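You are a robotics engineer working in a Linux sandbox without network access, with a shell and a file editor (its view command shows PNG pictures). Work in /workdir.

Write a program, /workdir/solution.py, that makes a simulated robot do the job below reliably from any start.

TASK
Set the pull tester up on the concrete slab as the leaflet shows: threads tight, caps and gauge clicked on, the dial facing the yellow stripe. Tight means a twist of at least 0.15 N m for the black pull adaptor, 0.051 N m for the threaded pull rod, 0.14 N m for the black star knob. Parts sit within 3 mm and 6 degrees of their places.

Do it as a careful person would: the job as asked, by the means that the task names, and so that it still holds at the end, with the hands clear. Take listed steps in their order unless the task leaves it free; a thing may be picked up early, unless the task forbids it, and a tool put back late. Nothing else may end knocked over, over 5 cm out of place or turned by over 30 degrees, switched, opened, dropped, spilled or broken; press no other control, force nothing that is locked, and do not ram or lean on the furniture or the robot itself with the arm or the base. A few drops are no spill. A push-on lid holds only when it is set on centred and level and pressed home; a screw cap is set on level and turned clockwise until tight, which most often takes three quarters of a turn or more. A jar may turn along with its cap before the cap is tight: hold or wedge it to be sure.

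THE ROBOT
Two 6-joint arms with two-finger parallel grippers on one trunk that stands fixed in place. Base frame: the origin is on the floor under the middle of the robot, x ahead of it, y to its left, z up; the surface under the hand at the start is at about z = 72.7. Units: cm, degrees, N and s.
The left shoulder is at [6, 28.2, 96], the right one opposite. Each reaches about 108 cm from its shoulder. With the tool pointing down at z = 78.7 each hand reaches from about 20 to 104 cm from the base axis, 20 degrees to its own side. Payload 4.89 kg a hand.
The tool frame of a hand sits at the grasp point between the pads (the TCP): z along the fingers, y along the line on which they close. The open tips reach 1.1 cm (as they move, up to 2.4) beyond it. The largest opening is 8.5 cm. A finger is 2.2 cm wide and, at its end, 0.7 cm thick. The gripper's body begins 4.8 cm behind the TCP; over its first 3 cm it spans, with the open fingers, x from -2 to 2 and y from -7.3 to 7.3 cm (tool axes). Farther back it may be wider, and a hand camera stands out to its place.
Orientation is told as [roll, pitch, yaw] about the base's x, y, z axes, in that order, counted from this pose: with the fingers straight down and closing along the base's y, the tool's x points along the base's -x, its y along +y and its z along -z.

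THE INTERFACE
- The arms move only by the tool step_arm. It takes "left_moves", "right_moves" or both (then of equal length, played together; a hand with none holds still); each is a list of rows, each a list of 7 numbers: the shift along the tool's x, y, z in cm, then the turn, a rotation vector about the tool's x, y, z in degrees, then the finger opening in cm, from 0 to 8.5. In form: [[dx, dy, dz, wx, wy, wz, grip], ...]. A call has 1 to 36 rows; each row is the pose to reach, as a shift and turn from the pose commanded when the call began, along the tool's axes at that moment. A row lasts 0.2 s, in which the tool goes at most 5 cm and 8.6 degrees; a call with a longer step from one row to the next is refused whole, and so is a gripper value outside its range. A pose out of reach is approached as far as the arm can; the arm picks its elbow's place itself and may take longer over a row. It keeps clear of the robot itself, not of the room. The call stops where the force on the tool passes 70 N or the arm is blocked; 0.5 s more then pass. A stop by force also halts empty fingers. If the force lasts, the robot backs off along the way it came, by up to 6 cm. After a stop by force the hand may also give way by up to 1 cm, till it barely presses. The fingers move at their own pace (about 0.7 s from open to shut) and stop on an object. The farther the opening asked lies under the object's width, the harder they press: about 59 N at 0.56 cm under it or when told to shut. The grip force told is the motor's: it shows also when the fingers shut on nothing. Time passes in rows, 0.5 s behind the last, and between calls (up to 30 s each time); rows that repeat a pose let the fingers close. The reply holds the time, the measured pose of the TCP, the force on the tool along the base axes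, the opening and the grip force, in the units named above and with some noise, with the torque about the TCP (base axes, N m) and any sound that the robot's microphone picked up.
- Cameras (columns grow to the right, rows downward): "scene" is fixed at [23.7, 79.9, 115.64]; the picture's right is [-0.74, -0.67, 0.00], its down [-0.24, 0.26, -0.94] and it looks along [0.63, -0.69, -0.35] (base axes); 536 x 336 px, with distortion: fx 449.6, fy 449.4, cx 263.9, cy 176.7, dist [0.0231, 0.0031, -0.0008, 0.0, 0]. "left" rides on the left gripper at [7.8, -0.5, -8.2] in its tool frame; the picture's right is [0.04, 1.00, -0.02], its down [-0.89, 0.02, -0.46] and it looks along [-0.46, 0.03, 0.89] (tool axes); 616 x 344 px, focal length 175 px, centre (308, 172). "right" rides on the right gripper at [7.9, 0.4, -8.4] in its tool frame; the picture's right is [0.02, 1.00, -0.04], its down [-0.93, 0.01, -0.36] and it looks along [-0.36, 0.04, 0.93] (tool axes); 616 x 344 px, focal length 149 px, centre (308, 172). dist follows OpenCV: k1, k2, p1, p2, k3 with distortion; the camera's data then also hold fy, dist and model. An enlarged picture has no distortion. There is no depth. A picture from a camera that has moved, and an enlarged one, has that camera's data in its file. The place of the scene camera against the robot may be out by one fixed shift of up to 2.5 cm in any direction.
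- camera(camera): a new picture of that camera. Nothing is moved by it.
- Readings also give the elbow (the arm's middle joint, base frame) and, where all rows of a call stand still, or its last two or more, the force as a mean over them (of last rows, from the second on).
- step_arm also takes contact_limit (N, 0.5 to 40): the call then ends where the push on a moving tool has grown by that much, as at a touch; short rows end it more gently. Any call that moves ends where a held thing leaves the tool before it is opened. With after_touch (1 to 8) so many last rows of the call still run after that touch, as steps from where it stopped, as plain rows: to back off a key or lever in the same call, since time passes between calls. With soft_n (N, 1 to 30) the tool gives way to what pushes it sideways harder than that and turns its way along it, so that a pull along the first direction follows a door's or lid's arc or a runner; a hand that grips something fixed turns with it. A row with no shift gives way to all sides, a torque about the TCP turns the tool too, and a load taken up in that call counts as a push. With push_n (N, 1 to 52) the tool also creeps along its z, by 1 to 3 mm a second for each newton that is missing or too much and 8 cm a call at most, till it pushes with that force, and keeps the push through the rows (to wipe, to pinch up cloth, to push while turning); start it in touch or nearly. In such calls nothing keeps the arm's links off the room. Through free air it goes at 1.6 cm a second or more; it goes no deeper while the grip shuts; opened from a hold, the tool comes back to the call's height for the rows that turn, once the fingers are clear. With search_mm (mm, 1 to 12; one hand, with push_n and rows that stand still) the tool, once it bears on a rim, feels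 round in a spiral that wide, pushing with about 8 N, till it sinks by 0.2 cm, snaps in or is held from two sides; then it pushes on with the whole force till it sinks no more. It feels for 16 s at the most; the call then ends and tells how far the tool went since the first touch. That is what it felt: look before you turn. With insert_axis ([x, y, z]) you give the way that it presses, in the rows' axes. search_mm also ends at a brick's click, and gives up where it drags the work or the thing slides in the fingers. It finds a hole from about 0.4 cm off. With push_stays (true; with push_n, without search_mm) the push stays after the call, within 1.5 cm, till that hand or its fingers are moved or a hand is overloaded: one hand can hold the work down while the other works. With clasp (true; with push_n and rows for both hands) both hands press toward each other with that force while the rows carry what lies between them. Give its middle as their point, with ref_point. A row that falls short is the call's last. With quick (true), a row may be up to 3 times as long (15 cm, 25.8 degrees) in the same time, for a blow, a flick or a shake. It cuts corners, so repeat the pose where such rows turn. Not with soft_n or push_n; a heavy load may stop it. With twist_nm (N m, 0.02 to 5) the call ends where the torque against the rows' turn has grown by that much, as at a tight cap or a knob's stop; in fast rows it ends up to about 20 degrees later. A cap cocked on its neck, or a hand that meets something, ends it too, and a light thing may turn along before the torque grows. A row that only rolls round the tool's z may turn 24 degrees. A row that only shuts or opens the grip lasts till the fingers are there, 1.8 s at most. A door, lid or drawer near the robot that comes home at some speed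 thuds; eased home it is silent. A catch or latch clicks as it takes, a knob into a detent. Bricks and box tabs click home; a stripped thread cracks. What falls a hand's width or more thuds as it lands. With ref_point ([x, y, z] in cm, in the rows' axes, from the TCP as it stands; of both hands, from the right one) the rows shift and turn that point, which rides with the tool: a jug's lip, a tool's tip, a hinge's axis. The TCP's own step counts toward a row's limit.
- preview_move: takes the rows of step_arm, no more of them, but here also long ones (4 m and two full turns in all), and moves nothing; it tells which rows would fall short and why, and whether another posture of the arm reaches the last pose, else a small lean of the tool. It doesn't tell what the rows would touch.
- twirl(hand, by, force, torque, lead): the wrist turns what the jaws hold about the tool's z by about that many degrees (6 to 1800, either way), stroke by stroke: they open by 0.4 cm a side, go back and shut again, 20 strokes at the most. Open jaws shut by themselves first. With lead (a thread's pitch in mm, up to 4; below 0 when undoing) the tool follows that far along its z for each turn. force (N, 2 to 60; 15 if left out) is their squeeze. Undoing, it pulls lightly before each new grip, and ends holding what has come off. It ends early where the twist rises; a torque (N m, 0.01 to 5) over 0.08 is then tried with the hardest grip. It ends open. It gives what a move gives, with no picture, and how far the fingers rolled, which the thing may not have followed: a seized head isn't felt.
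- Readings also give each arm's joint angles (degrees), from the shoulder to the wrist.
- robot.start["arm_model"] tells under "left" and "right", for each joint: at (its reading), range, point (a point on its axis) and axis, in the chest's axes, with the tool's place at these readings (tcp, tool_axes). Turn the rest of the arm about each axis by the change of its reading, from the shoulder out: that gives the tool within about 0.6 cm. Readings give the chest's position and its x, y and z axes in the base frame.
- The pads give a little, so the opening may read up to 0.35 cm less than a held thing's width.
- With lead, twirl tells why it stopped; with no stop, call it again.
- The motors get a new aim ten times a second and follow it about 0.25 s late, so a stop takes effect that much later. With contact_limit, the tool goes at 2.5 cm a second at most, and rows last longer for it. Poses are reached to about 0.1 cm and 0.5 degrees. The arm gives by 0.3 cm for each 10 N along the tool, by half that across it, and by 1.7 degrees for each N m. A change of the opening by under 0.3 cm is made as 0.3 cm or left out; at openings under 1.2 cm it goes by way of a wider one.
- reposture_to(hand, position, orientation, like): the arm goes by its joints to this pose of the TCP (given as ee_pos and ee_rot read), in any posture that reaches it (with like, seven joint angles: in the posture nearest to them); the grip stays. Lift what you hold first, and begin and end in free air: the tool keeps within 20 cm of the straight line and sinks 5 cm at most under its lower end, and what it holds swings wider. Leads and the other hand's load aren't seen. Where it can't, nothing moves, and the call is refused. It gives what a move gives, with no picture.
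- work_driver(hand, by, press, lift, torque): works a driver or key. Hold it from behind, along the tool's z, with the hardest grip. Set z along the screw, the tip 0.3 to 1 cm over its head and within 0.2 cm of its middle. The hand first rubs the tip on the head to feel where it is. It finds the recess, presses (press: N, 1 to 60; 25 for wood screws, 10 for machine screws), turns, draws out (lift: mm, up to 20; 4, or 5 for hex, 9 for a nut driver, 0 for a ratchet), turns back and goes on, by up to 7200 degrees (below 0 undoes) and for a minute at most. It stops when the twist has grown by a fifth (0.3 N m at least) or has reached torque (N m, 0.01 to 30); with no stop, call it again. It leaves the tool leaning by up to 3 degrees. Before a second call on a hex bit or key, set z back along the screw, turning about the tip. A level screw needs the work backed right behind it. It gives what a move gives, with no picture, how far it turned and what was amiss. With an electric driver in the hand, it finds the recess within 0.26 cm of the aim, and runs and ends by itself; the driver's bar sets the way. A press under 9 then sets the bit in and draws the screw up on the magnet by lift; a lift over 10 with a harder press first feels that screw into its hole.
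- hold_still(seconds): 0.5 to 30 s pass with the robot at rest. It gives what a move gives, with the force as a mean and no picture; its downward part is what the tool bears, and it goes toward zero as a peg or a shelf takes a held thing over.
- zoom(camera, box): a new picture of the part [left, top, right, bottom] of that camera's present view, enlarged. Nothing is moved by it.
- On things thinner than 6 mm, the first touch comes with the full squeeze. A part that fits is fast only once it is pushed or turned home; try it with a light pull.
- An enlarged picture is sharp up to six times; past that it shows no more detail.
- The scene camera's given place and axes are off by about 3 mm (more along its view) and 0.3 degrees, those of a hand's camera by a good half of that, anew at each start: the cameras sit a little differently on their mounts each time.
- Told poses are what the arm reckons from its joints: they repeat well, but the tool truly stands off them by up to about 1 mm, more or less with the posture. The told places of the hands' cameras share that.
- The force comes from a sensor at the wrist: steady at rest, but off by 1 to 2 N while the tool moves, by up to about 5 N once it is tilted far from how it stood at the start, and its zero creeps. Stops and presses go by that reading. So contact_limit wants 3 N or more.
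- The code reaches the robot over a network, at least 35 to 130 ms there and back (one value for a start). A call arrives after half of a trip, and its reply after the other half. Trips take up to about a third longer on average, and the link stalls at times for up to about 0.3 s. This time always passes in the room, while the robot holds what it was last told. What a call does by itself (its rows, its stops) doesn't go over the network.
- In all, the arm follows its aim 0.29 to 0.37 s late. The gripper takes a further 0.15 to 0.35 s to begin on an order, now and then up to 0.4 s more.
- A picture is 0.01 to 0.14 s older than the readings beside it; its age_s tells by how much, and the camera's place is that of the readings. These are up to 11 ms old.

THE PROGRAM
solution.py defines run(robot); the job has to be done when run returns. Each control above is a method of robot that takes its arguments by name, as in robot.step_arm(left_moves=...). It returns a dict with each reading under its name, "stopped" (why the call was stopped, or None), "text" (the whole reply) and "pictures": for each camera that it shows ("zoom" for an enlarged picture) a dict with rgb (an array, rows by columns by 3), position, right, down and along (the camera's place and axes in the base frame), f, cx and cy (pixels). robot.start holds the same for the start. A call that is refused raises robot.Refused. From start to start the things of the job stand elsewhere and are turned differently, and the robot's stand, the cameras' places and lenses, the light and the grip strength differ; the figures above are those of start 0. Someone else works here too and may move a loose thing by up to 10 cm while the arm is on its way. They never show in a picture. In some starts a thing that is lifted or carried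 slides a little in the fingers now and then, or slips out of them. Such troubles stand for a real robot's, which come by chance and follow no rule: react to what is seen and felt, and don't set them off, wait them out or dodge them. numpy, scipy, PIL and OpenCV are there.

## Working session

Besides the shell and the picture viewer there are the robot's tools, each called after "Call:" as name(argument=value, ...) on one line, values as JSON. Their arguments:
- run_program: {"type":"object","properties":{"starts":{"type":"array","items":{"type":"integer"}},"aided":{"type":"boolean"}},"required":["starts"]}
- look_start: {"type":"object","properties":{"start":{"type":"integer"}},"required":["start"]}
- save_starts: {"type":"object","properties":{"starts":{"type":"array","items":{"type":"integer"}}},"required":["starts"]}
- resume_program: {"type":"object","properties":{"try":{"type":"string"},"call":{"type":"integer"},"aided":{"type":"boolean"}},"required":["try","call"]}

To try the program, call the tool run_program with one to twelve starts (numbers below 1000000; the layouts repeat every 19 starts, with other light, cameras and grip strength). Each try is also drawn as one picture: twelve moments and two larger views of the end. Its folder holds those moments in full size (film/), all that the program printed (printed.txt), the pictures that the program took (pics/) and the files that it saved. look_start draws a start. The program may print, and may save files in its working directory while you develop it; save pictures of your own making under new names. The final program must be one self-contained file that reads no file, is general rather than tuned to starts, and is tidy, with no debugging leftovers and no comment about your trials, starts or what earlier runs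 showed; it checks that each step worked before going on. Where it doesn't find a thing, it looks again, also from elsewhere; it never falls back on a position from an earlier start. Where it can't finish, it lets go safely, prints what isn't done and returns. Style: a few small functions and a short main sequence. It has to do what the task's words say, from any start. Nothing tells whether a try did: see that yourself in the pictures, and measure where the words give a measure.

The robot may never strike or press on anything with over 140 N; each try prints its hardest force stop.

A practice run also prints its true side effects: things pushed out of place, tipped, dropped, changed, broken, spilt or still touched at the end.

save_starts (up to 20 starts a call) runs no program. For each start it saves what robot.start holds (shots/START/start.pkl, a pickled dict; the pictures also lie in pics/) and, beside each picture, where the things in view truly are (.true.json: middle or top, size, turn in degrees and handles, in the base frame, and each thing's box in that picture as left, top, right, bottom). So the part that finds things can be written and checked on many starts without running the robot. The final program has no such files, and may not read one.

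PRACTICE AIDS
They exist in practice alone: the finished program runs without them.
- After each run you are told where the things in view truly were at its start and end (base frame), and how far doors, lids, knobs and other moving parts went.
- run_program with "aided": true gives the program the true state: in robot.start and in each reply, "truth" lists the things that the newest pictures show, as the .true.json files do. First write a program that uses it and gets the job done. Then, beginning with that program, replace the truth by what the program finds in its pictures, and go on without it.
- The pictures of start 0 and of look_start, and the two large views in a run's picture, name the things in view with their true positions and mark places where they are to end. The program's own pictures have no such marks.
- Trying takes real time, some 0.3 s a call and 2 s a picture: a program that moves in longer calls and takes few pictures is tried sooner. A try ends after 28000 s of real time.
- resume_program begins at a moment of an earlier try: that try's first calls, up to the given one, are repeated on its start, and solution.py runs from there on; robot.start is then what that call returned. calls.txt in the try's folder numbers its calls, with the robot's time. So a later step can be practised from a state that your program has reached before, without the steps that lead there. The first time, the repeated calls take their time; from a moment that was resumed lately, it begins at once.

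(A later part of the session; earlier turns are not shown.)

```bash
cd /workdir && cat src/a_geometry.py src/b_shapes.py src/f_hand.py
```

```text
"""Sets the pull tester up on the concrete slab. Lengths are in cm, angles in degrees."""
import re
from contextlib import suppress
from dataclasses import dataclass, replace
from itertools import product

import cv2
import numpy as np
from numpy.linalg import inv, norm
from scipy import ndimage, optimize
from scipy.spatial import ConvexHull
from scipy.spatial.transform import Rotation


class Trouble(Exception):
    """A step did not turn out as it should."""


# ---------------------------------------------------------------- poses (4 x 4 matrices)

UP = np.array([0.0, 0.0, 1.0])
SAME = np.eye(4)
DOWNWARD = np.diag([-1.0, 1.0, -1.0, 1.0])


def shift(x=0.0, y=0.0, z=0.0):
    pose = np.eye(4)
    pose[:3, 3] = x, y, z
    return pose


def turn(x=0.0, y=0.0, z=0.0):
    pose = np.eye(4)
    pose[:3, :3] = cv2.Rodrigues(np.radians([x, y, z]))[0]
    return pose


def turn_of(pose):
    return Rotation.from_matrix(pose[:3, :3]).as_rotvec(degrees=True)


def carry(pose, points):
    return np.asarray(points) @ pose[:3, :3].T + pose[:3, 3]


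def about(point, motion):
    return shift(*point) @ motion @ shift(*-np.asarray(point))


def wrap(angle):
    return (angle + 180) % 360 - 180


def unit(v):
    return v / (norm(v, axis=-1, keepdims=True) + 1e-12)


def bearing(v):
    return np.degrees(np.arctan2(v[1], v[0]))


def swing(a, b):
    """The shortest turn, as a rotation vector, that takes direction a to b."""
    axis = np.cross(a, b)
    return unit(axis) * np.degrees(np.arctan2(norm(axis), np.dot(a, b)))


# ---------------------------------------------------------------- shapes

def lathe(*profile, sides=24, lobes=0.0, at=SAME):
    """A body of revolution, as a stack of rings, from (radius, height) pairs. A single ring is just a mark."""
    angles = np.linspace(0, 2 * np.pi, sides, endpoint=False)
    section = np.exp(1j * angles) * (1 + lobes * np.cos(6 * angles)) / np.cos(np.pi / sides)
    return carry(at, [np.c_[r * section.real, r * section.imag, np.full(sides, z)] for r, z in profile])


def block(half_x, half_y, *heights, at=SAME):
    return carry(at, [[(a * half_x, b * half_y, z) for a, b in ((1, 1), (-1, 1), (-1, -1), (1, -1))] for z in heights])


def edge_points(rings):
    """Points on a body's edges: each with a second one just ahead, and its normal if it lies on a round wall."""
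    walls = unit(rings - rings.mean(1, keepdims=True)) * (rings.shape[1] > 8)
    lines = [(a, b, 0 * a) for ring in rings for a, b in zip(ring, np.roll(ring, 1, 0))]
    lines += [line for k in range(len(rings) - 1) for line in zip(rings[k], rings[k + 1], walls[k])
              if norm(line[1] - line[0]) > 0.6]
    for a, b, normal in lines:
        count = int(np.clip(norm(b - a) / 0.25, 1, 40))
        for point in np.linspace(a, b, 2 * count + 1)[1::2]:
            yield point, point + 0.01 * unit(b - a), normal


def planes_around(corners):
    """The planes of a convex body's faces, and some more that touch its edges and corners."""
    bevels = unit(np.array([way for way in product((-1, 0, 1), repeat=3) if any(way)]))
    normals = np.unique(np.vstack([ConvexHull(corners).equations[:, :3], bevels]).round(4), axis=0)
    return np.c_[normals, -(corners @ normals.T).max(0)]


class Shape:
    """A thing's form: convex bodies to keep clear of, and edges to know it by."""

    def __init__(self, bodies, size=1.0):
        self.bodies = bodies = [body * size for body in bodies]
        self.edges = np.array([point for body in bodies for point in edge_points(body)])
        self.points = self.edges[:, 0]
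        self.middle = (self.points.min(0) + self.points.max(0)) / 2
        self.radius = norm(self.points - self.middle, axis=1).max()
        self.hulls = [planes_around(body.reshape(-1, 3)) for body in bodies if len(body) > 1]

    def outline(self, pose, eye):
        """The edges that can be seen from the eye, as pairs of points in the shape's own axes."""
        rays = unit(carry(inv(pose), eye) - self.points)
        along = unit(self.edges[:, 1] - self.points)
        seen = abs((self.edges[:, 2] * rays).sum(1)) <= 0.13 * norm(np.cross(along, rays), axis=1)
        for hull in self.hulls:
            slope = rays @ hull[:, :3].T + 1e-9
            crossing = -(self.points @ hull[:, :3].T + hull[:, 3] + 0.01) / slope
            seen &= np.where(slope > 0, crossing, 99).min(1) - np.where(slope < 0, crossing, 0).max(1) < 0.35
        return self.edges[seen, :2]


def twice(body):
    return [body, carry(turn(z=180), body)]


def bore(radius, *heights, x=0.0, y=0.0):
    return [lathe((radius, z), at=shift(x, y)) for z in heights]


SLAB = [block(12, 8.5, -6, 0), block(11, 0.9, 0, at=shift(y=-7.1)), lathe((.6, 0), (.6, 1.18), (.48, 1.3)),
        *twice(lathe((.4, 0), (.4, 1.47), (.27, 1.6), at=shift(3.8)))]
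BOARD = [block(12.5, 11.5, 0, .9), block(10.5, 1.4, .9, 2.7, at=shift(y=8.5)),
         *(lathe(*step, at=shift(x, .5)) for x in (-8.5, -2, 4.5)
           for step in ([(1, .9), (1, 1.7)], [(.55, 1.7), (.55, 2.6)]))]
LEAFLET = [block(21, 15, .3, at=turn(x=61) @ shift(y=15.3))]
LEAFLET_PROP = [np.vstack([LEAFLET[0], block(21, 10, 0, at=shift(y=9.5))])]
PLATE = [block(8.5, 2.7, 0, 1.2), *bore(1.68, 0, 1.2),
         *(ring for x, r in ((3.8, .43), (6.8, .63)) for side in (1, -1) for ring in bore(r, 0, 1.2, x=side * x))]
BRIDGE = [block(8.5, 2.7, 0, 1.6), *twice(block(.25, 2, 1.6, 2.1, at=shift(2.45))),
          *bore(.7, 0, 1.6), *bore(.65, 0, 1.6, x=6.8), *bore(.65, 0, 1.6, x=-6.8)]
CELL = [block(2, 2, 0, 2.8), block(2.55, .8, 0, 1.4, at=shift(4.55)), lathe((.9, 1.4), (.9, 2.8), at=shift(6.2)),
        *bore(.71, 0, 2.8), *bore(.56, 2.8, x=6.2)]
ADAPTOR = [lathe((1.35, 0), (1.35, .45)), lathe((.95, .45), (.95, 3.2), sides=6, at=turn(z=30)), *bore(.66, 0, 3.2)]
ROD = [lathe((.55, 0), (.55, 1.1)), lathe((.95, 1.1), (.95, 2.1), sides=6), lathe((.58, 2.1), (.58, 12.1), (.5, 12.2)),
       *bore(.58, 7.6)]
LEG = [lathe((.6, 0), (.6, 1.1)), lathe((1.1, 1.1), (1.1, 6.9)), lathe((.6, 6.9), (.6, 9.25), (.48, 9.4))]
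CAP = [lathe((1.08, 0), (1.08, 1.4), (.8, 1.7)), *bore(.64, 0), *bore(1.08, .93)]
WASHER = [lathe((1.58, 0), (1.58, .5)), *bore(.68, 0, .5)]
CAGE = [lathe((1.58, 0), (1.58, .55)), *bore(.68, 0, .55),
        *(lathe((.2, .55), sides=6, at=turn(z=a) @ shift(1.12)) for a in range(0, 360, 36))]
KNOB = [lathe((1.25, 0), (1.25, 1.4)), *bore(.66, 0),
        lathe((2.3, 1.4), (2.58, 1.7), (2.58, 2.9), (2.3, 3.2), sides=48, lobes=.062)]
GAUGE = [lathe((.5, -4.8), (.5, -3.7)), lathe((.8, -3.7), (.8, -2.45)),
         lathe((2.35, -1.1), (2.5, -.9), (2.5, 1.1), sides=36, at=turn(y=90))]

PEGS = [(x, .5, 1.7) for x in (-8.5, -2, 4.5)]
RACK = [(x, 8.5, 1.6) for x in (-9, -3.5, 2)]
BLACK, STEEL, BRASS = (-.8, .05, -.05), (.25, .05, -.08), (.15, .22, -.45)
RED, BLUE = (-.5, 1, 0), (-.5, -.3, .3)


@dataclass
class Kind:
    bodies: list
    colour: tuple
    period: int         # the turn about its axis after which it looks and grips the same
    grips: list         # where the pads may close on it, the best place first
    rests: list         # how it may lie on a level top: its tilts about y, from upright to upside down
    mouth: float        # how far over its seat it first meets what it goes on
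    play: float = 0.3   # how far over its seat it may be when it is let go
    spin: int = 15      # the turn about its axis after which it fits its seat again
    holders: tuple = ()  # its places on the parts board
    twist: float = 0.0  # N m to screw it down with
    clicks: bool = False
    short: float = 0.0  # how far over its seat it is let go, so that it can't click before it has been turned
    brass: slice = None  # those of its bodies that tell by their colour which way it points


def across(width, z, x=0.0, yaw=0.0, roll=0.0):
    """A place where the pads may close on a part, along y, and its width there."""
    return shift(x, 0, z) @ turn(z=yaw) @ turn(x=roll), width


ROUND, FLAT, SIDE, OVER = 5, 0, 90, 180
KINDS = {
    "foot plate": Kind(PLATE, STEEL, 180, [across(5.4, .6, x) for x in (0, 4, 7)], [FLAT], 1.6, spin=180),
    "adaptor": Kind(ADAPTOR, BLACK, 60, [across(1.9, 2.2, yaw=30), across(2.1, 2.2)], [FLAT, 98, OVER], 1.3, 1.6,
                    twist=0.32),
    "pull rod": Kind(ROD, STEEL, ROUND, [across(1.16, z) for z in (10.3, 6.5)], [92], 1.4, 1.7, holders=RACK,
                     twist=0.13),
    "leg": Kind(LEG, STEEL, ROUND, [across(2.2, z) for z in (5.4, 3.2)], [SIDE], 1.1, holders=RACK),
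    "bridge": Kind(BRIDGE, RED, 180, [across(5.4, .8, x) for x in (3.5, 6, 0)], [FLAT, SIDE, OVER], 7.3, spin=180),
    "cap": Kind(CAP, BLACK, ROUND, [across(2.2, .8)], [FLAT, SIDE, OVER], .9, .5, clicks=True),
    "load cell": Kind(CELL, BLUE, 360, [across(4, 1.6)], [FLAT, -SIDE, OVER], 5.7, spin=360),
    "washer": Kind(WASHER, STEEL, ROUND, [across(3.2, .25)], [FLAT], 2.9, 1.0, holders=PEGS),
    "ball cage": Kind(CAGE, BRASS, 36, [across(3.2, .25)], [FLAT], 2.4, 1.0, holders=PEGS),
    "star knob": Kind(KNOB, BLACK, 60, [across(4.75, 2.3, yaw=30)], [FLAT, 52, SIDE, OVER], 1.5, 1.9, twist=0.32),
    "gauge": Kind(GAUGE, STEEL, 360, [across(5, -.3), *(across(5, 0, roll=roll) for roll in (35, -35, 60, -60)),
                                      across(7.3, -1.15, roll=90)],
                  [SIDE, -SIDE], 1.1, .5, clicks=True, short=0.3, brass=slice(2)),
}
SEATS = [("foot plate", 0, 0, 0), ("adaptor", 0, 0, 0), ("pull rod", 0, 0, 2.1), ("leg", -6.8, 0, .1),
         ("leg", 6.8, 0, .1), ("bridge", 0, 0, 7), ("cap", -6.8, 0, 8.6), ("cap", 6.8, 0, 8.6),
         ("load cell", 0, 0, 8.6), ("washer", 0, 0, 11.4), ("ball cage", 0, 0, 11.9), ("washer", 0, 0, 12.5),
         ("star knob", 0, 0, 13), ("gauge", 0, -6.2, 15.1)]
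FACING_STRIPE = ("load cell", "gauge")


@dataclass(eq=False)
class Thing:
    shape: Shape
    pose: np.ndarray = None
    name: str = ""
    kind: Kind = None
    seat: np.ndarray = None  # in the slab's axes

    @property
    def middle(self):
        return carry(self.pose, self.shape.middle)


class Room:
    """The space that some things take up."""

    def __init__(self, things):
        hulls = [hull @ inv(thing.pose) for thing in things if thing.pose is not None for hull in thing.shape.hulls]
        self.planes = np.float32(np.vstack(hulls).T)
        self.firsts = np.cumsum([0] + [len(hull) for hull in hulls[:-1]])

    def gaps(self, points, radii=0.0):
        heights = np.float32(points) @ self.planes[:3] + self.planes[3]
        return np.maximum.reduceat(heights, self.firsts, axis=1).min(1) - radii

    def top(self, x, y):
        column = np.linspace((x, y, 70), (x, y, 100), 1201)
        return column[self.gaps(column) < 0.012, 2].max()


# ---------------------------------------------------------------- a hand and its arm

STILL = [[0.0] * 6]
HIGH, WIDE, PINCH = 107.0, 8.5, 1.6
UPPER_ARM, FOREARM, WRIST_SIDE, WRIST_LINK, TOOL_LENGTH = 42.5, 39.2, 13.3, 10.0, 24.2


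def tip(gap):
    """How far the fingertips reach beyond the TCP at this opening."""
    return np.sqrt(5.715 ** 2 - (gap / 2 - 0.59) ** 2) - 3.33


def swivelled(tool, angle):
    """A pose of the tool, turned about the vertical through the ends of the pads."""
    return about(carry(tool, PINCH * UP), turn(z=angle)) @ tool


def rows_from(start, poses):
    return [[*step[:3, 3], *turn_of(step)] for step in inv(start) @ poses]


@dataclass
class Load:
    """A part in the fingers, as it was when they closed."""
    shape: Shape
    held: np.ndarray   # its pose in the tool's axes, as reckoned
    seen: np.ndarray   # the same as the camera saw it
    quality: float     # how well the camera saw it
    taken: np.ndarray  # the tool's pose
    gap: float


class Hand:
    def __init__(self, robot, name, sounds):
        self.robot, self.name, self.side = robot, name, 1 if name == "left" else -1
        self.base = np.array([6.0, 42.0 * self.side, 96.0])
        self.home = shift(37, 29 * self.side, 110) @ DOWNWARD
        self.reply, self.opening, self.sounds = robot.start, WIDE, sounds
        self.mount, self.aim, self.load = SAME, self.pose, None
        self.lens = View(robot.start["pictures"][name])
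        self.lens.pose = inv(self.pose) @ self.lens.pose

    def read(self, key):
        return np.array(self.reply[f"{self.name}_{key}"])

    @property
    def pose(self):
        roll, pitch, yaw = self.read("ee_rot")
        return shift(*self.read("ee_pos")) @ turn(z=yaw) @ turn(y=pitch) @ turn(x=roll) @ DOWNWARD

    @property
    def roll(self):
        return self.posture(self.pose)[1]

    def posture(self, pose):
        """For a pose of the tool: the wrist's three corners, from the tool to the forearm, and the tool's roll."""
        x, _, z, tcp = pose[:3].T
        wrist = tcp - TOOL_LENGTH * z
        out = wrist - self.base
        heading = np.arctan2(out[1], out[0]) + self.side * np.arcsin(min(1, WRIST_SIDE / norm(out[:2])))
        across = np.array([-np.sin(heading), np.cos(heading), 0])
        ahead = unit(np.cross(z, across))
        knuckle = wrist - WRIST_LINK * ahead
        corners = np.array([wrist, knuckle, knuckle + WRIST_SIDE * self.side * across])
        return corners, np.degrees(np.arctan2(-ahead @ pose[:3, 1], -ahead @ x))

    def reaches(self, pose):
        corners, roll = self.posture(pose)
        from_other = norm(np.vstack([corners, pose[:3, 3]])[:, :2] - self.home[:2, 3] * (1, -1), axis=1).min()
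        return 22 < norm(corners[2] - self.base) < 80.6 and corners[2, 0] > 20 and abs(roll) < 170 and from_other > 21

    def within_reach(self, pose, lean=0.0):
        """The pose, drawn back toward the shoulder and leant outward as far as the arm needs it."""
        out = unit((pose[:3, 3] - self.base) * (1, 1, 0))
        steps = (shift(*-out * k / 2) @ about(pose[:3, 3], turn(*np.cross(out, UP) * k * lean)) @ pose
                 for k in sorted(range(-30, 70), key=abs))
        return next(filter(self.reaches, steps), pose)

    def spheres(self, pose, opening):
        """Middles and radii of balls that wrap the fingers (their ends first), gripper, camera and forearm."""
        half, end, lens = opening / 2, tip(opening), self.lens.eye
        fingers = [(.55, half + .35, end - .42, .55)] + [(.55, half + .75, end - z, .9) for z in (1.4, 2.5, 3.6)]
        links = np.linspace((.7, half + 2.4, end - 5.1, 1), (.7, 5.6 + .15 * half, -6.4 - .55 * half, 1), 4)
        balls = [(x * a, y * b, z, r) for x, y, z, r in [*fingers, *links] for a in (1, -1) for b in (1, -1)]
        balls += [(0, y * b, z, r) for y, z, r in ((half + 1.4, end - 5.2, 1.7), (2, -6.8, 2.1)) for b in (1, -1)]
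        balls += [(x, 0, -5.6, 1) for x in (-1.2, 0, 1.2)] + [(0, 0, z, 4.5) for z in (-10.8, -15, -19.5)]
        balls += [(*lens + (.6, 0, -1.2), 3.4), (5, 0, -12, 2.5)]
        balls, corners = np.array(balls), self.posture(pose)[0]
        line = corners[2] - self.base
        along = min(UPPER_ARM, (line @ line + UPPER_ARM ** 2 - FOREARM ** 2) / (2 * norm(line)))
        upward = unit(UP - unit(line) * unit(line)[2])
        elbow = self.base + along * unit(line) + np.sqrt(UPPER_ARM ** 2 - along ** 2) * upward
        arm = np.vstack([corners[:2], (corners[:2] + corners[1:]) / 2, np.linspace(corners[2], elbow, 9)])
        return np.vstack([carry(pose, balls[:, :3]), arm]), np.r_[balls[:, 3], np.full(len(arm), 5.3)]

    def call(self, control, **arguments):
        try:
            self.reply = control(**arguments)
        except self.robot.Refused as refusal:
            raise Trouble(f"the robot refused a move ({refusal})") from refusal
        self.aim = self.pose
        for line in self.reply["text"].splitlines():
            if line.startswith("heard"):
                self.sounds += re.findall("snap|click|pop", line)
        stopped = self.reply["stopped"] or ""
        if "left the tool" in stopped or self.load and self.read("finger_gap") < 0.7 * self.load.gap:
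            self.load = None
            raise Trouble("it slipped out of the fingers")
        return stopped

    def step(self, rows, **options):
        rows = [[*map(float, row), float(self.opening)] for row in rows]
        return self.call(self.robot.step_arm, **{self.name + "_moves": rows}, **options)

    def grip(self, opening):
        self.opening = opening
        self.step(STILL * 3)
        return self.read("finger_gap")

    def push(self, force, rows, **options):
        """Pushes straight down, however the tool leans."""
        return self.step(STILL * rows, push_n=force, insert_axis=[float(v) for v in -self.pose[2, :3]], **options)

    def nudge(self, down):
        """Shifts the aim so that the push on what the tool touches grows straight down. The arm is stiffer sideways."""
        self.step([[*-down * self.pose[2, :3] * (.5, .5, 1), 0, 0, 0]])

    def spin(self, angle, pace, pitch=0.0, **options):
        """Turns what the pads hold clockwise, following an upright thread of this pitch."""
        angles = np.linspace(0, angle, int(abs(angle) / pace) + 2)[1:]
        poses = [shift(z=-pitch * a / 360) @ swivelled(self.pose, -a) for a in angles]
        return self.step(rows_from(self.pose, poses), **options)

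    def path(self, start, goal, pace):
        """Poses along a straight line, the tool rolling the way that its joint allows."""
        ends = []
        for pose in (start, goal):
            lean, roll = swing(-UP, pose[:3, 2]), self.posture(pose)[1]
            yaw = bearing(-(inv(turn(*lean)) @ pose)[:3, 0])
            ends.append(np.r_[pose[:3, 3], lean, roll + wrap(yaw - roll)])
        way = ends[1] - ends[0]
        count = int(max(norm(way[:3]) / pace, (norm(way[3:6]) + abs(way[6])) / 8)) + 1
        return [shift(*v[:3]) @ turn(*v[3:6]) @ turn(z=v[6]) @ DOWNWARD for v in np.linspace(*ends, count + 1)[1:]]

    def move(self, goal, pace=4.5, **options):
        """Goes straight to the goal. Only a move that is to end at a touch may be stopped; it tells if it was."""
        off = inv(self.aim) @ self.pose
        trust = 0.3 if norm(off[:3, 3]) < 0.17 and norm(turn_of(off)) < 1 else 1
        start = self.aim @ shift(*trust * off[:3, 3]) @ turn(*trust * turn_of(off))
        poses = self.path(start, goal, pace) + [goal]
        for first in range(0, len(poses), 20):
            stretch = poses[first:first + 20]
            if self.step(rows_from(start, stretch), **options):
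                if options:
                    return True
                raise Trouble(f"the {self.name} arm was stopped on its way")
            start = self.aim = stretch[-1]
        return False

    def zoom(self, box):
        picture = self.robot.zoom(camera=self.name, box=[float(v) for v in box])["pictures"]["zoom"]
        return View(picture, self.mount)

    def look(self, point, radius):
        local, size = carry(inv(self.pose), point), self.lens.size
        half = np.clip(radius * self.lens.f / carry(inv(self.lens.pose), local)[2] / size[1], 1 / 12, 0.5) * size
        middle = np.clip(self.lens.project(local), half, size - half)
        return self.zoom([*(middle - half), *(middle + half)])
```

```bash
cd /workdir && cat src/g_bench.py
```

```text
# ---------------------------------------------------------------- the bench, and getting about on it

class Bench:
    """What is known of the workplace."""

    def __init__(self, robot):
        self.sounds = []
        self.hands = [Hand(robot, name, self.sounds) for name in ("left", "right")]
        self.busy, self.sighted_by = self.hands[0], None
        self.size, self.slab, self.board = 1.0, None, None
        self.fixtures = [Thing(Shape([block(200, 200, 0, 200)]), SAME)]  # until it is seen, no way is known to be free
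        self.parts, self.ground = [], None

    @property
    def table(self):
        return self.slab.pose[2, 3] - 6 * self.size

    @property
    def clicked(self):
        return self.sounds[-1:] in (["snap"], ["click"])

    def things(self, *without):
        return [thing for thing in self.fixtures + self.parts if thing not in without]

    def room(self, *without):
        return Room(self.things(*without))

    def tester(self):
        return [self.slab, *filter(self.seated, self.parts)]

    def summit(self):
        return np.r_[self.slab.pose[:2, 3], max(carry(t.pose, t.shape.points)[:, 2].max() for t in self.tester())]

    def seated(self, part):
        """Whether a part stands on its seat, though maybe not yet screwed or pressed down."""
        if part.pose is None:
            return False
        off = inv(self.slab.pose @ part.seat) @ part.pose
        square = off[2, 2] > 0.99 and (bearing(off[:, 0]) + 8) % part.kind.spin < 16
        return square and norm(off[:2, 3]) < 0.45 and -0.3 < off[2, 3] < part.kind.play * self.size + 0.1


def at_height(pose, z):
    return shift(z=z - pose[2, 3]) @ pose


def route(hand, goal, opening, room):
    """Up, across and down again, as low as the hand and its load stay clear of things."""
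    def least_gap(start, end):
        return min(min(room.gaps(*hand.spheres(pose, opening)).min(), room.gaps(carry(pose, load)).min(initial=9))
                   for pose in hand.path(start, end, 1.5))

    load = carry(hand.load.held, hand.load.shape.points[::8]) if hand.load else np.zeros((0, 3))
    for rise in range(0, 30, 2):
        z = max(hand.pose[2, 3], goal[2, 3]) + rise
        over_start, over_goal = (hand.within_reach(at_height(pose, z)) for pose in (hand.pose, goal))
        if z >= HIGH or least_gap(over_start, over_goal) > 1.8:
            break
    return over_start, over_goal


def travel(bench, hand, goal, opening):
    """Takes a hand to a pose in free air, once the other hand is out of its way. The fingers move after it has risen."""
    if bench.busy is not hand:
        travel(bench, bench.busy, bench.busy.home, WIDE)
    bench.busy = hand
    for corner in route(hand, goal, opening, bench.room()):
        if norm(corner - hand.pose) > 0.2 and norm(corner - goal) > 0.01:
            hand.move(corner)
        hand.opening = opening
    hand.move(goal)
    if norm(hand.pose - goal) > 0.6:
        raise Trouble(f"the {hand.name} hand fell short of its goal")


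# ---------------------------------------------------------------- finding things

ON_LEVEL = np.array([.3, .3, 0, 0, 0, 3, 0])
ANYHOW = np.array([.3, .3, .3, 3, 3, 3, 0])
UNSIZED = np.array([1, 1, 0, 0, 0, 4, .04])


def survey(bench):
    """Pictures of the table from high above. They go farther out only once the slab shows where the table is."""
    xs, ys, views = np.array([38, 56, 74]), np.array([29, 10, -10, -29]), []
    if bench.slab:
        xs, ys = bench.slab.pose[0, 3] + np.array([-16, -2, 12, 26]), bench.slab.pose[1, 3] + np.array([30, 8, -15, -38])
    for hand, columns in zip(bench.hands, (ys[:2], ys[:1:-1])):
        for x, y in zip([*xs, *xs[::-1]], np.repeat(columns, len(xs))):
            travel(bench, hand, hand.within_reach(shift(x, y, HIGH) @ DOWNWARD, lean=1), WIDE)
            views.append(hand.zoom(np.tile(hand.lens.size, 2) * (.21, 0, .79, .58)))
    return views


def find_fixture(area, bodies, sizes, rests, period):
    """The pose and size in which a large thing best matches the pictures, and how well."""
    found = []
    for size, rest in product(sizes, rests):
        shape = Shape(bodies, size)
        for pose in area.spots(shape, [rest], period, 2):
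            views = area.nearest(pose[:3, 3])
            if views:
                pose, quality = fit(views, shape, pose, UNSIZED + np.eye(7)[2] * (len(rests) > 1), reach=0.8)
                grown = norm(pose[:3, 0])
                found.append((pose @ np.diag([1 / grown] * 3 + [1]), size * grown, quality))
    return max(found, key=lambda entry: entry[2], default=(None, 1, 0))


def measure_slab(bench, hand):
    """Feels the slab's height, corrects the hand's camera on its speckles, and measures it with that camera."""
    slab = bench.slab.pose
    spot = min(carry(slab, list(product((-8, 8), (-4, 4), [0]))), key=lambda point: norm(point - hand.base))
    touch = shift(*spot + tip(0) * UP) @ DOWNWARD
    travel(bench, hand, shift(z=1.5) @ touch, 0)
    if not hand.move(shift(z=-1.2) @ touch, pace=0.15, contact_limit=3.5):
        raise Trouble("the slab isn't where it seemed to be")
    slab = at_height(slab, hand.pose[2, 3] - tip(0) - 0.06)
    hand.move(shift(z=7) @ touch)
    hand.opening, centre, views = WIDE, slab[:3, 3], []
    for yaw, height, out in ((-100, 7, 3), (-10, 7, 0), (120, 7, 2), (60, 9, 8), (0, 14, 9)):
        pose = shift(*centre) @ turn(z=yaw - 15 * hand.side) @ shift(out, 0, height) @ DOWNWARD
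        hand.move(hand.within_reach(pose, lean=1))
        views.append(hand.look(centre, 5.5))
    hand.mount = solve_mount(views, centre)
    pose, quality = fit(views + [hand.look(centre, 14)], bench.slab.shape, slab, UNSIZED, reach=0.4)
    if quality < 0.25:
        raise Trouble("the slab isn't where it seemed to be")
    grown = norm(pose[:3, 0])
    bench.slab.pose = pose @ np.diag([1 / grown] * 3 + [1])
    return bench.size * grown


def follow_slab(bench, views, area=None):
    """Measures anew where the slab stands with all that is on it, and gives how it has moved."""
    things, before = bench.tester(), bench.slab.pose
    whole = Shape([carry(inv(before) @ thing.pose, body) for thing in things for body in thing.shape.bodies])
    starts = [before] + (area.spots(whole, [shift(z=before[2, 3])], 360, 2) if area else [])
    pose, quality = max((fit(views, whole, start, ON_LEVEL, reach=0.5) for start in starts), key=lambda result: result[1])
    if quality < 0.22:
        raise Trouble("the slab isn't where it was")
    motion = min(pose, pose @ turn(z=180), key=lambda other: norm(other - before)) @ inv(before)
    for thing in things:
        thing.pose = motion @ thing.pose
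    return motion


def sight_slab(bench, hand):
    """Checks on the slab from where a hand is, since a light push shifts it."""
    bench.sighted_by = hand
    return follow_slab(bench, [hand.look((bench.slab.middle + bench.summit()) / 2 - 1.5 * UP, 12)])


def look_over_slab(bench, hand):
    travel(bench, hand, hand.within_reach(shift(*bench.summit() + (4, 0, 6)) @ DOWNWARD, lean=1), WIDE)
    return sight_slab(bench, hand)


def find_slab(bench, views):
    area = Area(views, np.array([65, 3, 79]), (42, 36), per_cm=2)
    pose, bench.size, quality = find_fixture(area, SLAB, (.94, 1, 1.06), [shift(z=78), shift(z=79.7)], 360)
    if quality < 0.3:
        raise Trouble("the slab wasn't found")
    pose = yellowest(views, Shape(SLAB[1:2], bench.size), [pose, pose @ turn(z=180)])[0]
    bench.slab = Thing(Shape(SLAB, bench.size), pose)
    bench.fixtures = [bench.slab]


def find_surroundings(bench, views):
    """The table, the parts board, and the leaflet that stands behind the slab."""
    centre, level = np.r_[bench.slab.pose[:2, 3], bench.table], shift(z=bench.table)
    bench.fixtures.append(Thing(Shape([block(200, 200, -9, 0)]), level))
    pose = find_fixture(Area(views, centre, (35, 55), per_cm=3), BOARD, [bench.size], [level], 360)[0]
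    bench.board = Thing(Shape(BOARD, bench.size), pose)
    area = Area(views, centre + (26, 15, 0), (20, 44), per_cm=3)
    pose, size, _ = find_fixture(area, LEAFLET, np.arange(.93, 1.08, .024), [level @ turn(z=-102)], 24)
    bench.fixtures += [bench.board, Thing(Shape(LEAFLET + LEAFLET_PROP, size * 1.01), pose)]


def resting(shape, tilt, z):
    """The pose of a tilted shape that has its middle over the origin and its lowest point at this height."""
    pose = turn(y=tilt) @ shift(*-shape.middle)
    return shift(z=z - carry(pose, shape.points)[:, 2].min()) @ pose


def guesses(bench, area, part, tilts):
    """Poses in which a part might be, each with whether it would rest there in the usual way."""
    kind, shape = part.kind, part.shape
    for place in kind.holders:
        yield bench.board.pose @ shift(*np.multiply(place, bench.size)), True
    if all(map(bench.seated, bench.parts[:bench.parts.index(part)])):
        for rise in (0, .4, .8, 1.2) if kind.twist else [0]:
            yield bench.slab.pose @ part.seat @ shift(z=rise), True
    floor = bench.room(*(other for other in bench.parts if not bench.seated(other)))
    tops = [carry(thing.pose, thing.shape.bodies[0][-1, 0])[2]
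            for thing in [bench.board, *bench.tester()] if thing.shape.bodies[0].shape[1] == 4]
    for tilt in tilts:
        usual = tilt in kind.rests or -tilt in kind.rests
        rests = [resting(shape, tilt, z) for z in (bench.table, *tops)]
        for pose in area.spots(shape, rests, max(kind.period, 180 * bool(tilt % 180)), 4 if usual else 1):
            if len(tilts) > 1:
                yield pose, False
            if usual:
                points = carry(pose, shape.points)
                yield shift(z=floor.top(*points.mean(0)[:2]) - points[:, 2].min()) @ pose, True


def dial_forward(views, shape, pose):
    """The gauge's pose, turned about its stem so that x points out of the face with the dial's black hub in it."""
    view = max(views, key=lambda view: abs(unit(carry(inv(pose), view.eye))[0]))
    side = np.sign(carry(inv(pose), view.eye)[0])
    face = pose @ shift(side * shape.points[:, 0].max()) @ turn(y=90)
    grey = sample(view.rgb, view.project(carry(face, level_grid([0, 0, 0], 0.7, 20)))).mean(-1)
    return pose if (np.percentile(grey, 2) < 0.6 * np.median(grey)) == (side > 0) else pose @ turn(z=180)


def refine(views, part, pose):
    """Fits a part near a guess, trying it in all turns about the vertical."""
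    shape, brass = part.shape, part.kind.brass
    pose = fit(views, shape, pose, ON_LEVEL)[0]
    pivot = pose[:3, 3] if part.kind.period == 360 else carry(pose, shape.middle)
    starts, spins = [pose], [about(pivot, turn(z=yaw)) @ pose for yaw in range(0, 360, 3)]
    if brass and pose[2, 2] < 0.9:
        starts, spins = [], yellowest(views, Shape(shape.bodies[brass]), spins)[:5]
    starts.append(best_pose(views, shape.outline(pose, pivot + 99 * UP), spins))
    pose, quality = max((fit(views, shape, start, ON_LEVEL) for start in starts), key=lambda result: result[1])
    return dial_forward(views, shape, pose) if brass else pose, quality


def judge(views, room, part, pose, usual):
    """Refines a guess, and scores it by its edges and its colour. It may neither float nor lie inside something."""
    if usual:
        pose, score = refine(views, part, pose)
    else:
        pose, score = fit(views, part.shape, fit(views, part.shape, pose, 2 * ANYHOW)[0], ANYHOW)
        score -= 0.05 + 0.3 * max(abs(room.gaps(carry(pose, part.shape.points)).min() - 0.5) - 0.7, 0)
    leeway = np.add((.55, .15, .15), .3 * abs(part.kind.colour[1]))
    return pose, score - np.maximum(abs(colour(views, part.shape, pose) - part.kind.colour) - leeway, 0).sum()


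def matches(bench, area, part, tilts):
    """The poses that a part may have in an area, away from the other parts, with their scores; the best first."""
    others = [other for other in bench.parts if other.pose is not None and not bench.seated(other)]
    found, room = [], bench.room()
    for pose, usual in guesses(bench, area, part, tilts):
        middle = carry(pose, part.shape.middle)
        views = area.nearest(middle)
        if views and all(norm(other.middle - middle) > 1.2 for other in others):
            found.append(judge(views, room, part, pose, usual))
    return sorted(found, key=lambda match: -match[1])


def circle(bench, point, radius):
    """Pictures of a place from four sides, taken from over the stretch of the table where the parts were laid out."""
    hand, views = min(bench.hands, key=lambda hand: norm(hand.base - point)), []
    middle = np.clip(point[:2] + (5, 0), (38, min(bench.ground[:, 1].min(), -33) + 7), bench.ground.max(0) - (8, 0))
    for step in ((-8, -7), (8, -7), (8, 7), (-8, 7)):
        travel(bench, hand, hand.within_reach(shift(*middle + step, HIGH) @ DOWNWARD, lean=1), WIDE)
        views.append(hand.look(point, radius))
    return views


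def sightings(bench, part, place):
    """Looks for a part around a place, in any posture, and then closely at what is most like it."""
    known = [bench.slab, bench.board, *(other for other in bench.parts if other.pose is not None)]
    tilts = {wrap(sign * tilt - 1) + 1 for tilt in part.kind.rests for sign in (1, -1)}
    most = 75 if tilts == {FLAT} else 180
    tilts |= {tilt for tilt in range(-most, most + 1, 15) if all(abs(wrap(tilt - rest)) > 8 for rest in tilts)}
    centre, radius = np.r_[place, bench.table], part.shape.radius + 2
    found = matches(bench, Area(circle(bench, centre, 17), centre, (18, 24), 5, known), part, tilts)
    middles = [carry(pose, part.shape.middle) for pose, score in found if score > 0.2]
    for _ in range(2):
        if middles:
            area = Area(circle(bench, middles[0], radius + 1), middles[0], radius, 40 / radius, known)
            yield from matches(bench, area, part, tilts)[:1]
            middles = [middle for middle in middles if norm(middle - middles[0]) > 3]


def seek(bench, part, point):
    """Finds a part that was moved or has fallen: first near a point, then farther off as long as there is doubt."""
    stretches = bench.slab.pose[:2, 3] + list(product((-22, 4, 30), (-42, -4, 34)))
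    best, best_score, enough = None, 0.27, 0.5
    for place in [point[:2], *sorted(stretches, key=lambda stretch: norm(stretch - point[:2]))]:
        for pose, score in sightings(bench, part, place):
            if score > best_score:
                best, best_score = pose, score
            if score > enough:
                break
        enough = max(enough - 0.04, 0.32)
        if best_score > enough:
            break
    part.pose = best


def list_parts(size):
    return [Thing(Shape(KINDS[name].bodies, size), None, name, KINDS[name],
                  shift(*np.multiply(place, size)) @ turn(z=-90 * (name in FACING_STRIPE))) for name, *place in SEATS]


def take_stock(bench):
    """Finds the slab, its surroundings and the parts."""
    for hand in bench.hands:
        hand.move(at_height(hand.pose, HIGH))
        hand.move(hand.home)
    find_slab(bench, survey(bench))
    bench.size = np.mean([measure_slab(bench, hand) for hand in reversed(bench.hands)])
    bench.slab.shape = Shape(SLAB, bench.size)
    views = survey(bench)
    find_surroundings(bench, views)
    bench.parts = list_parts(bench.size)
    area = Area(views, np.array([65, 0, bench.table]), (48, 66))
    for part in sorted(bench.parts, key=lambda part: -part.shape.radius):
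        found = matches(bench, area, part, [] if part.kind.holders else part.kind.rests[:1])
        part.pose = next((pose for pose, score in found if score > 0.38), None)
    bench.ground = places = np.array([part.middle[:2] for part in [bench.slab, *bench.parts] if part.pose is not None])
    beyond = Shape([block(100, 100, 0, 200)])
    bench.fixtures += [Thing(beyond, shift(100 + places[:, 0].max() + 18)),
                       Thing(beyond, shift(60, min(places[:, 1].min(), -33) - 119.5))]
```

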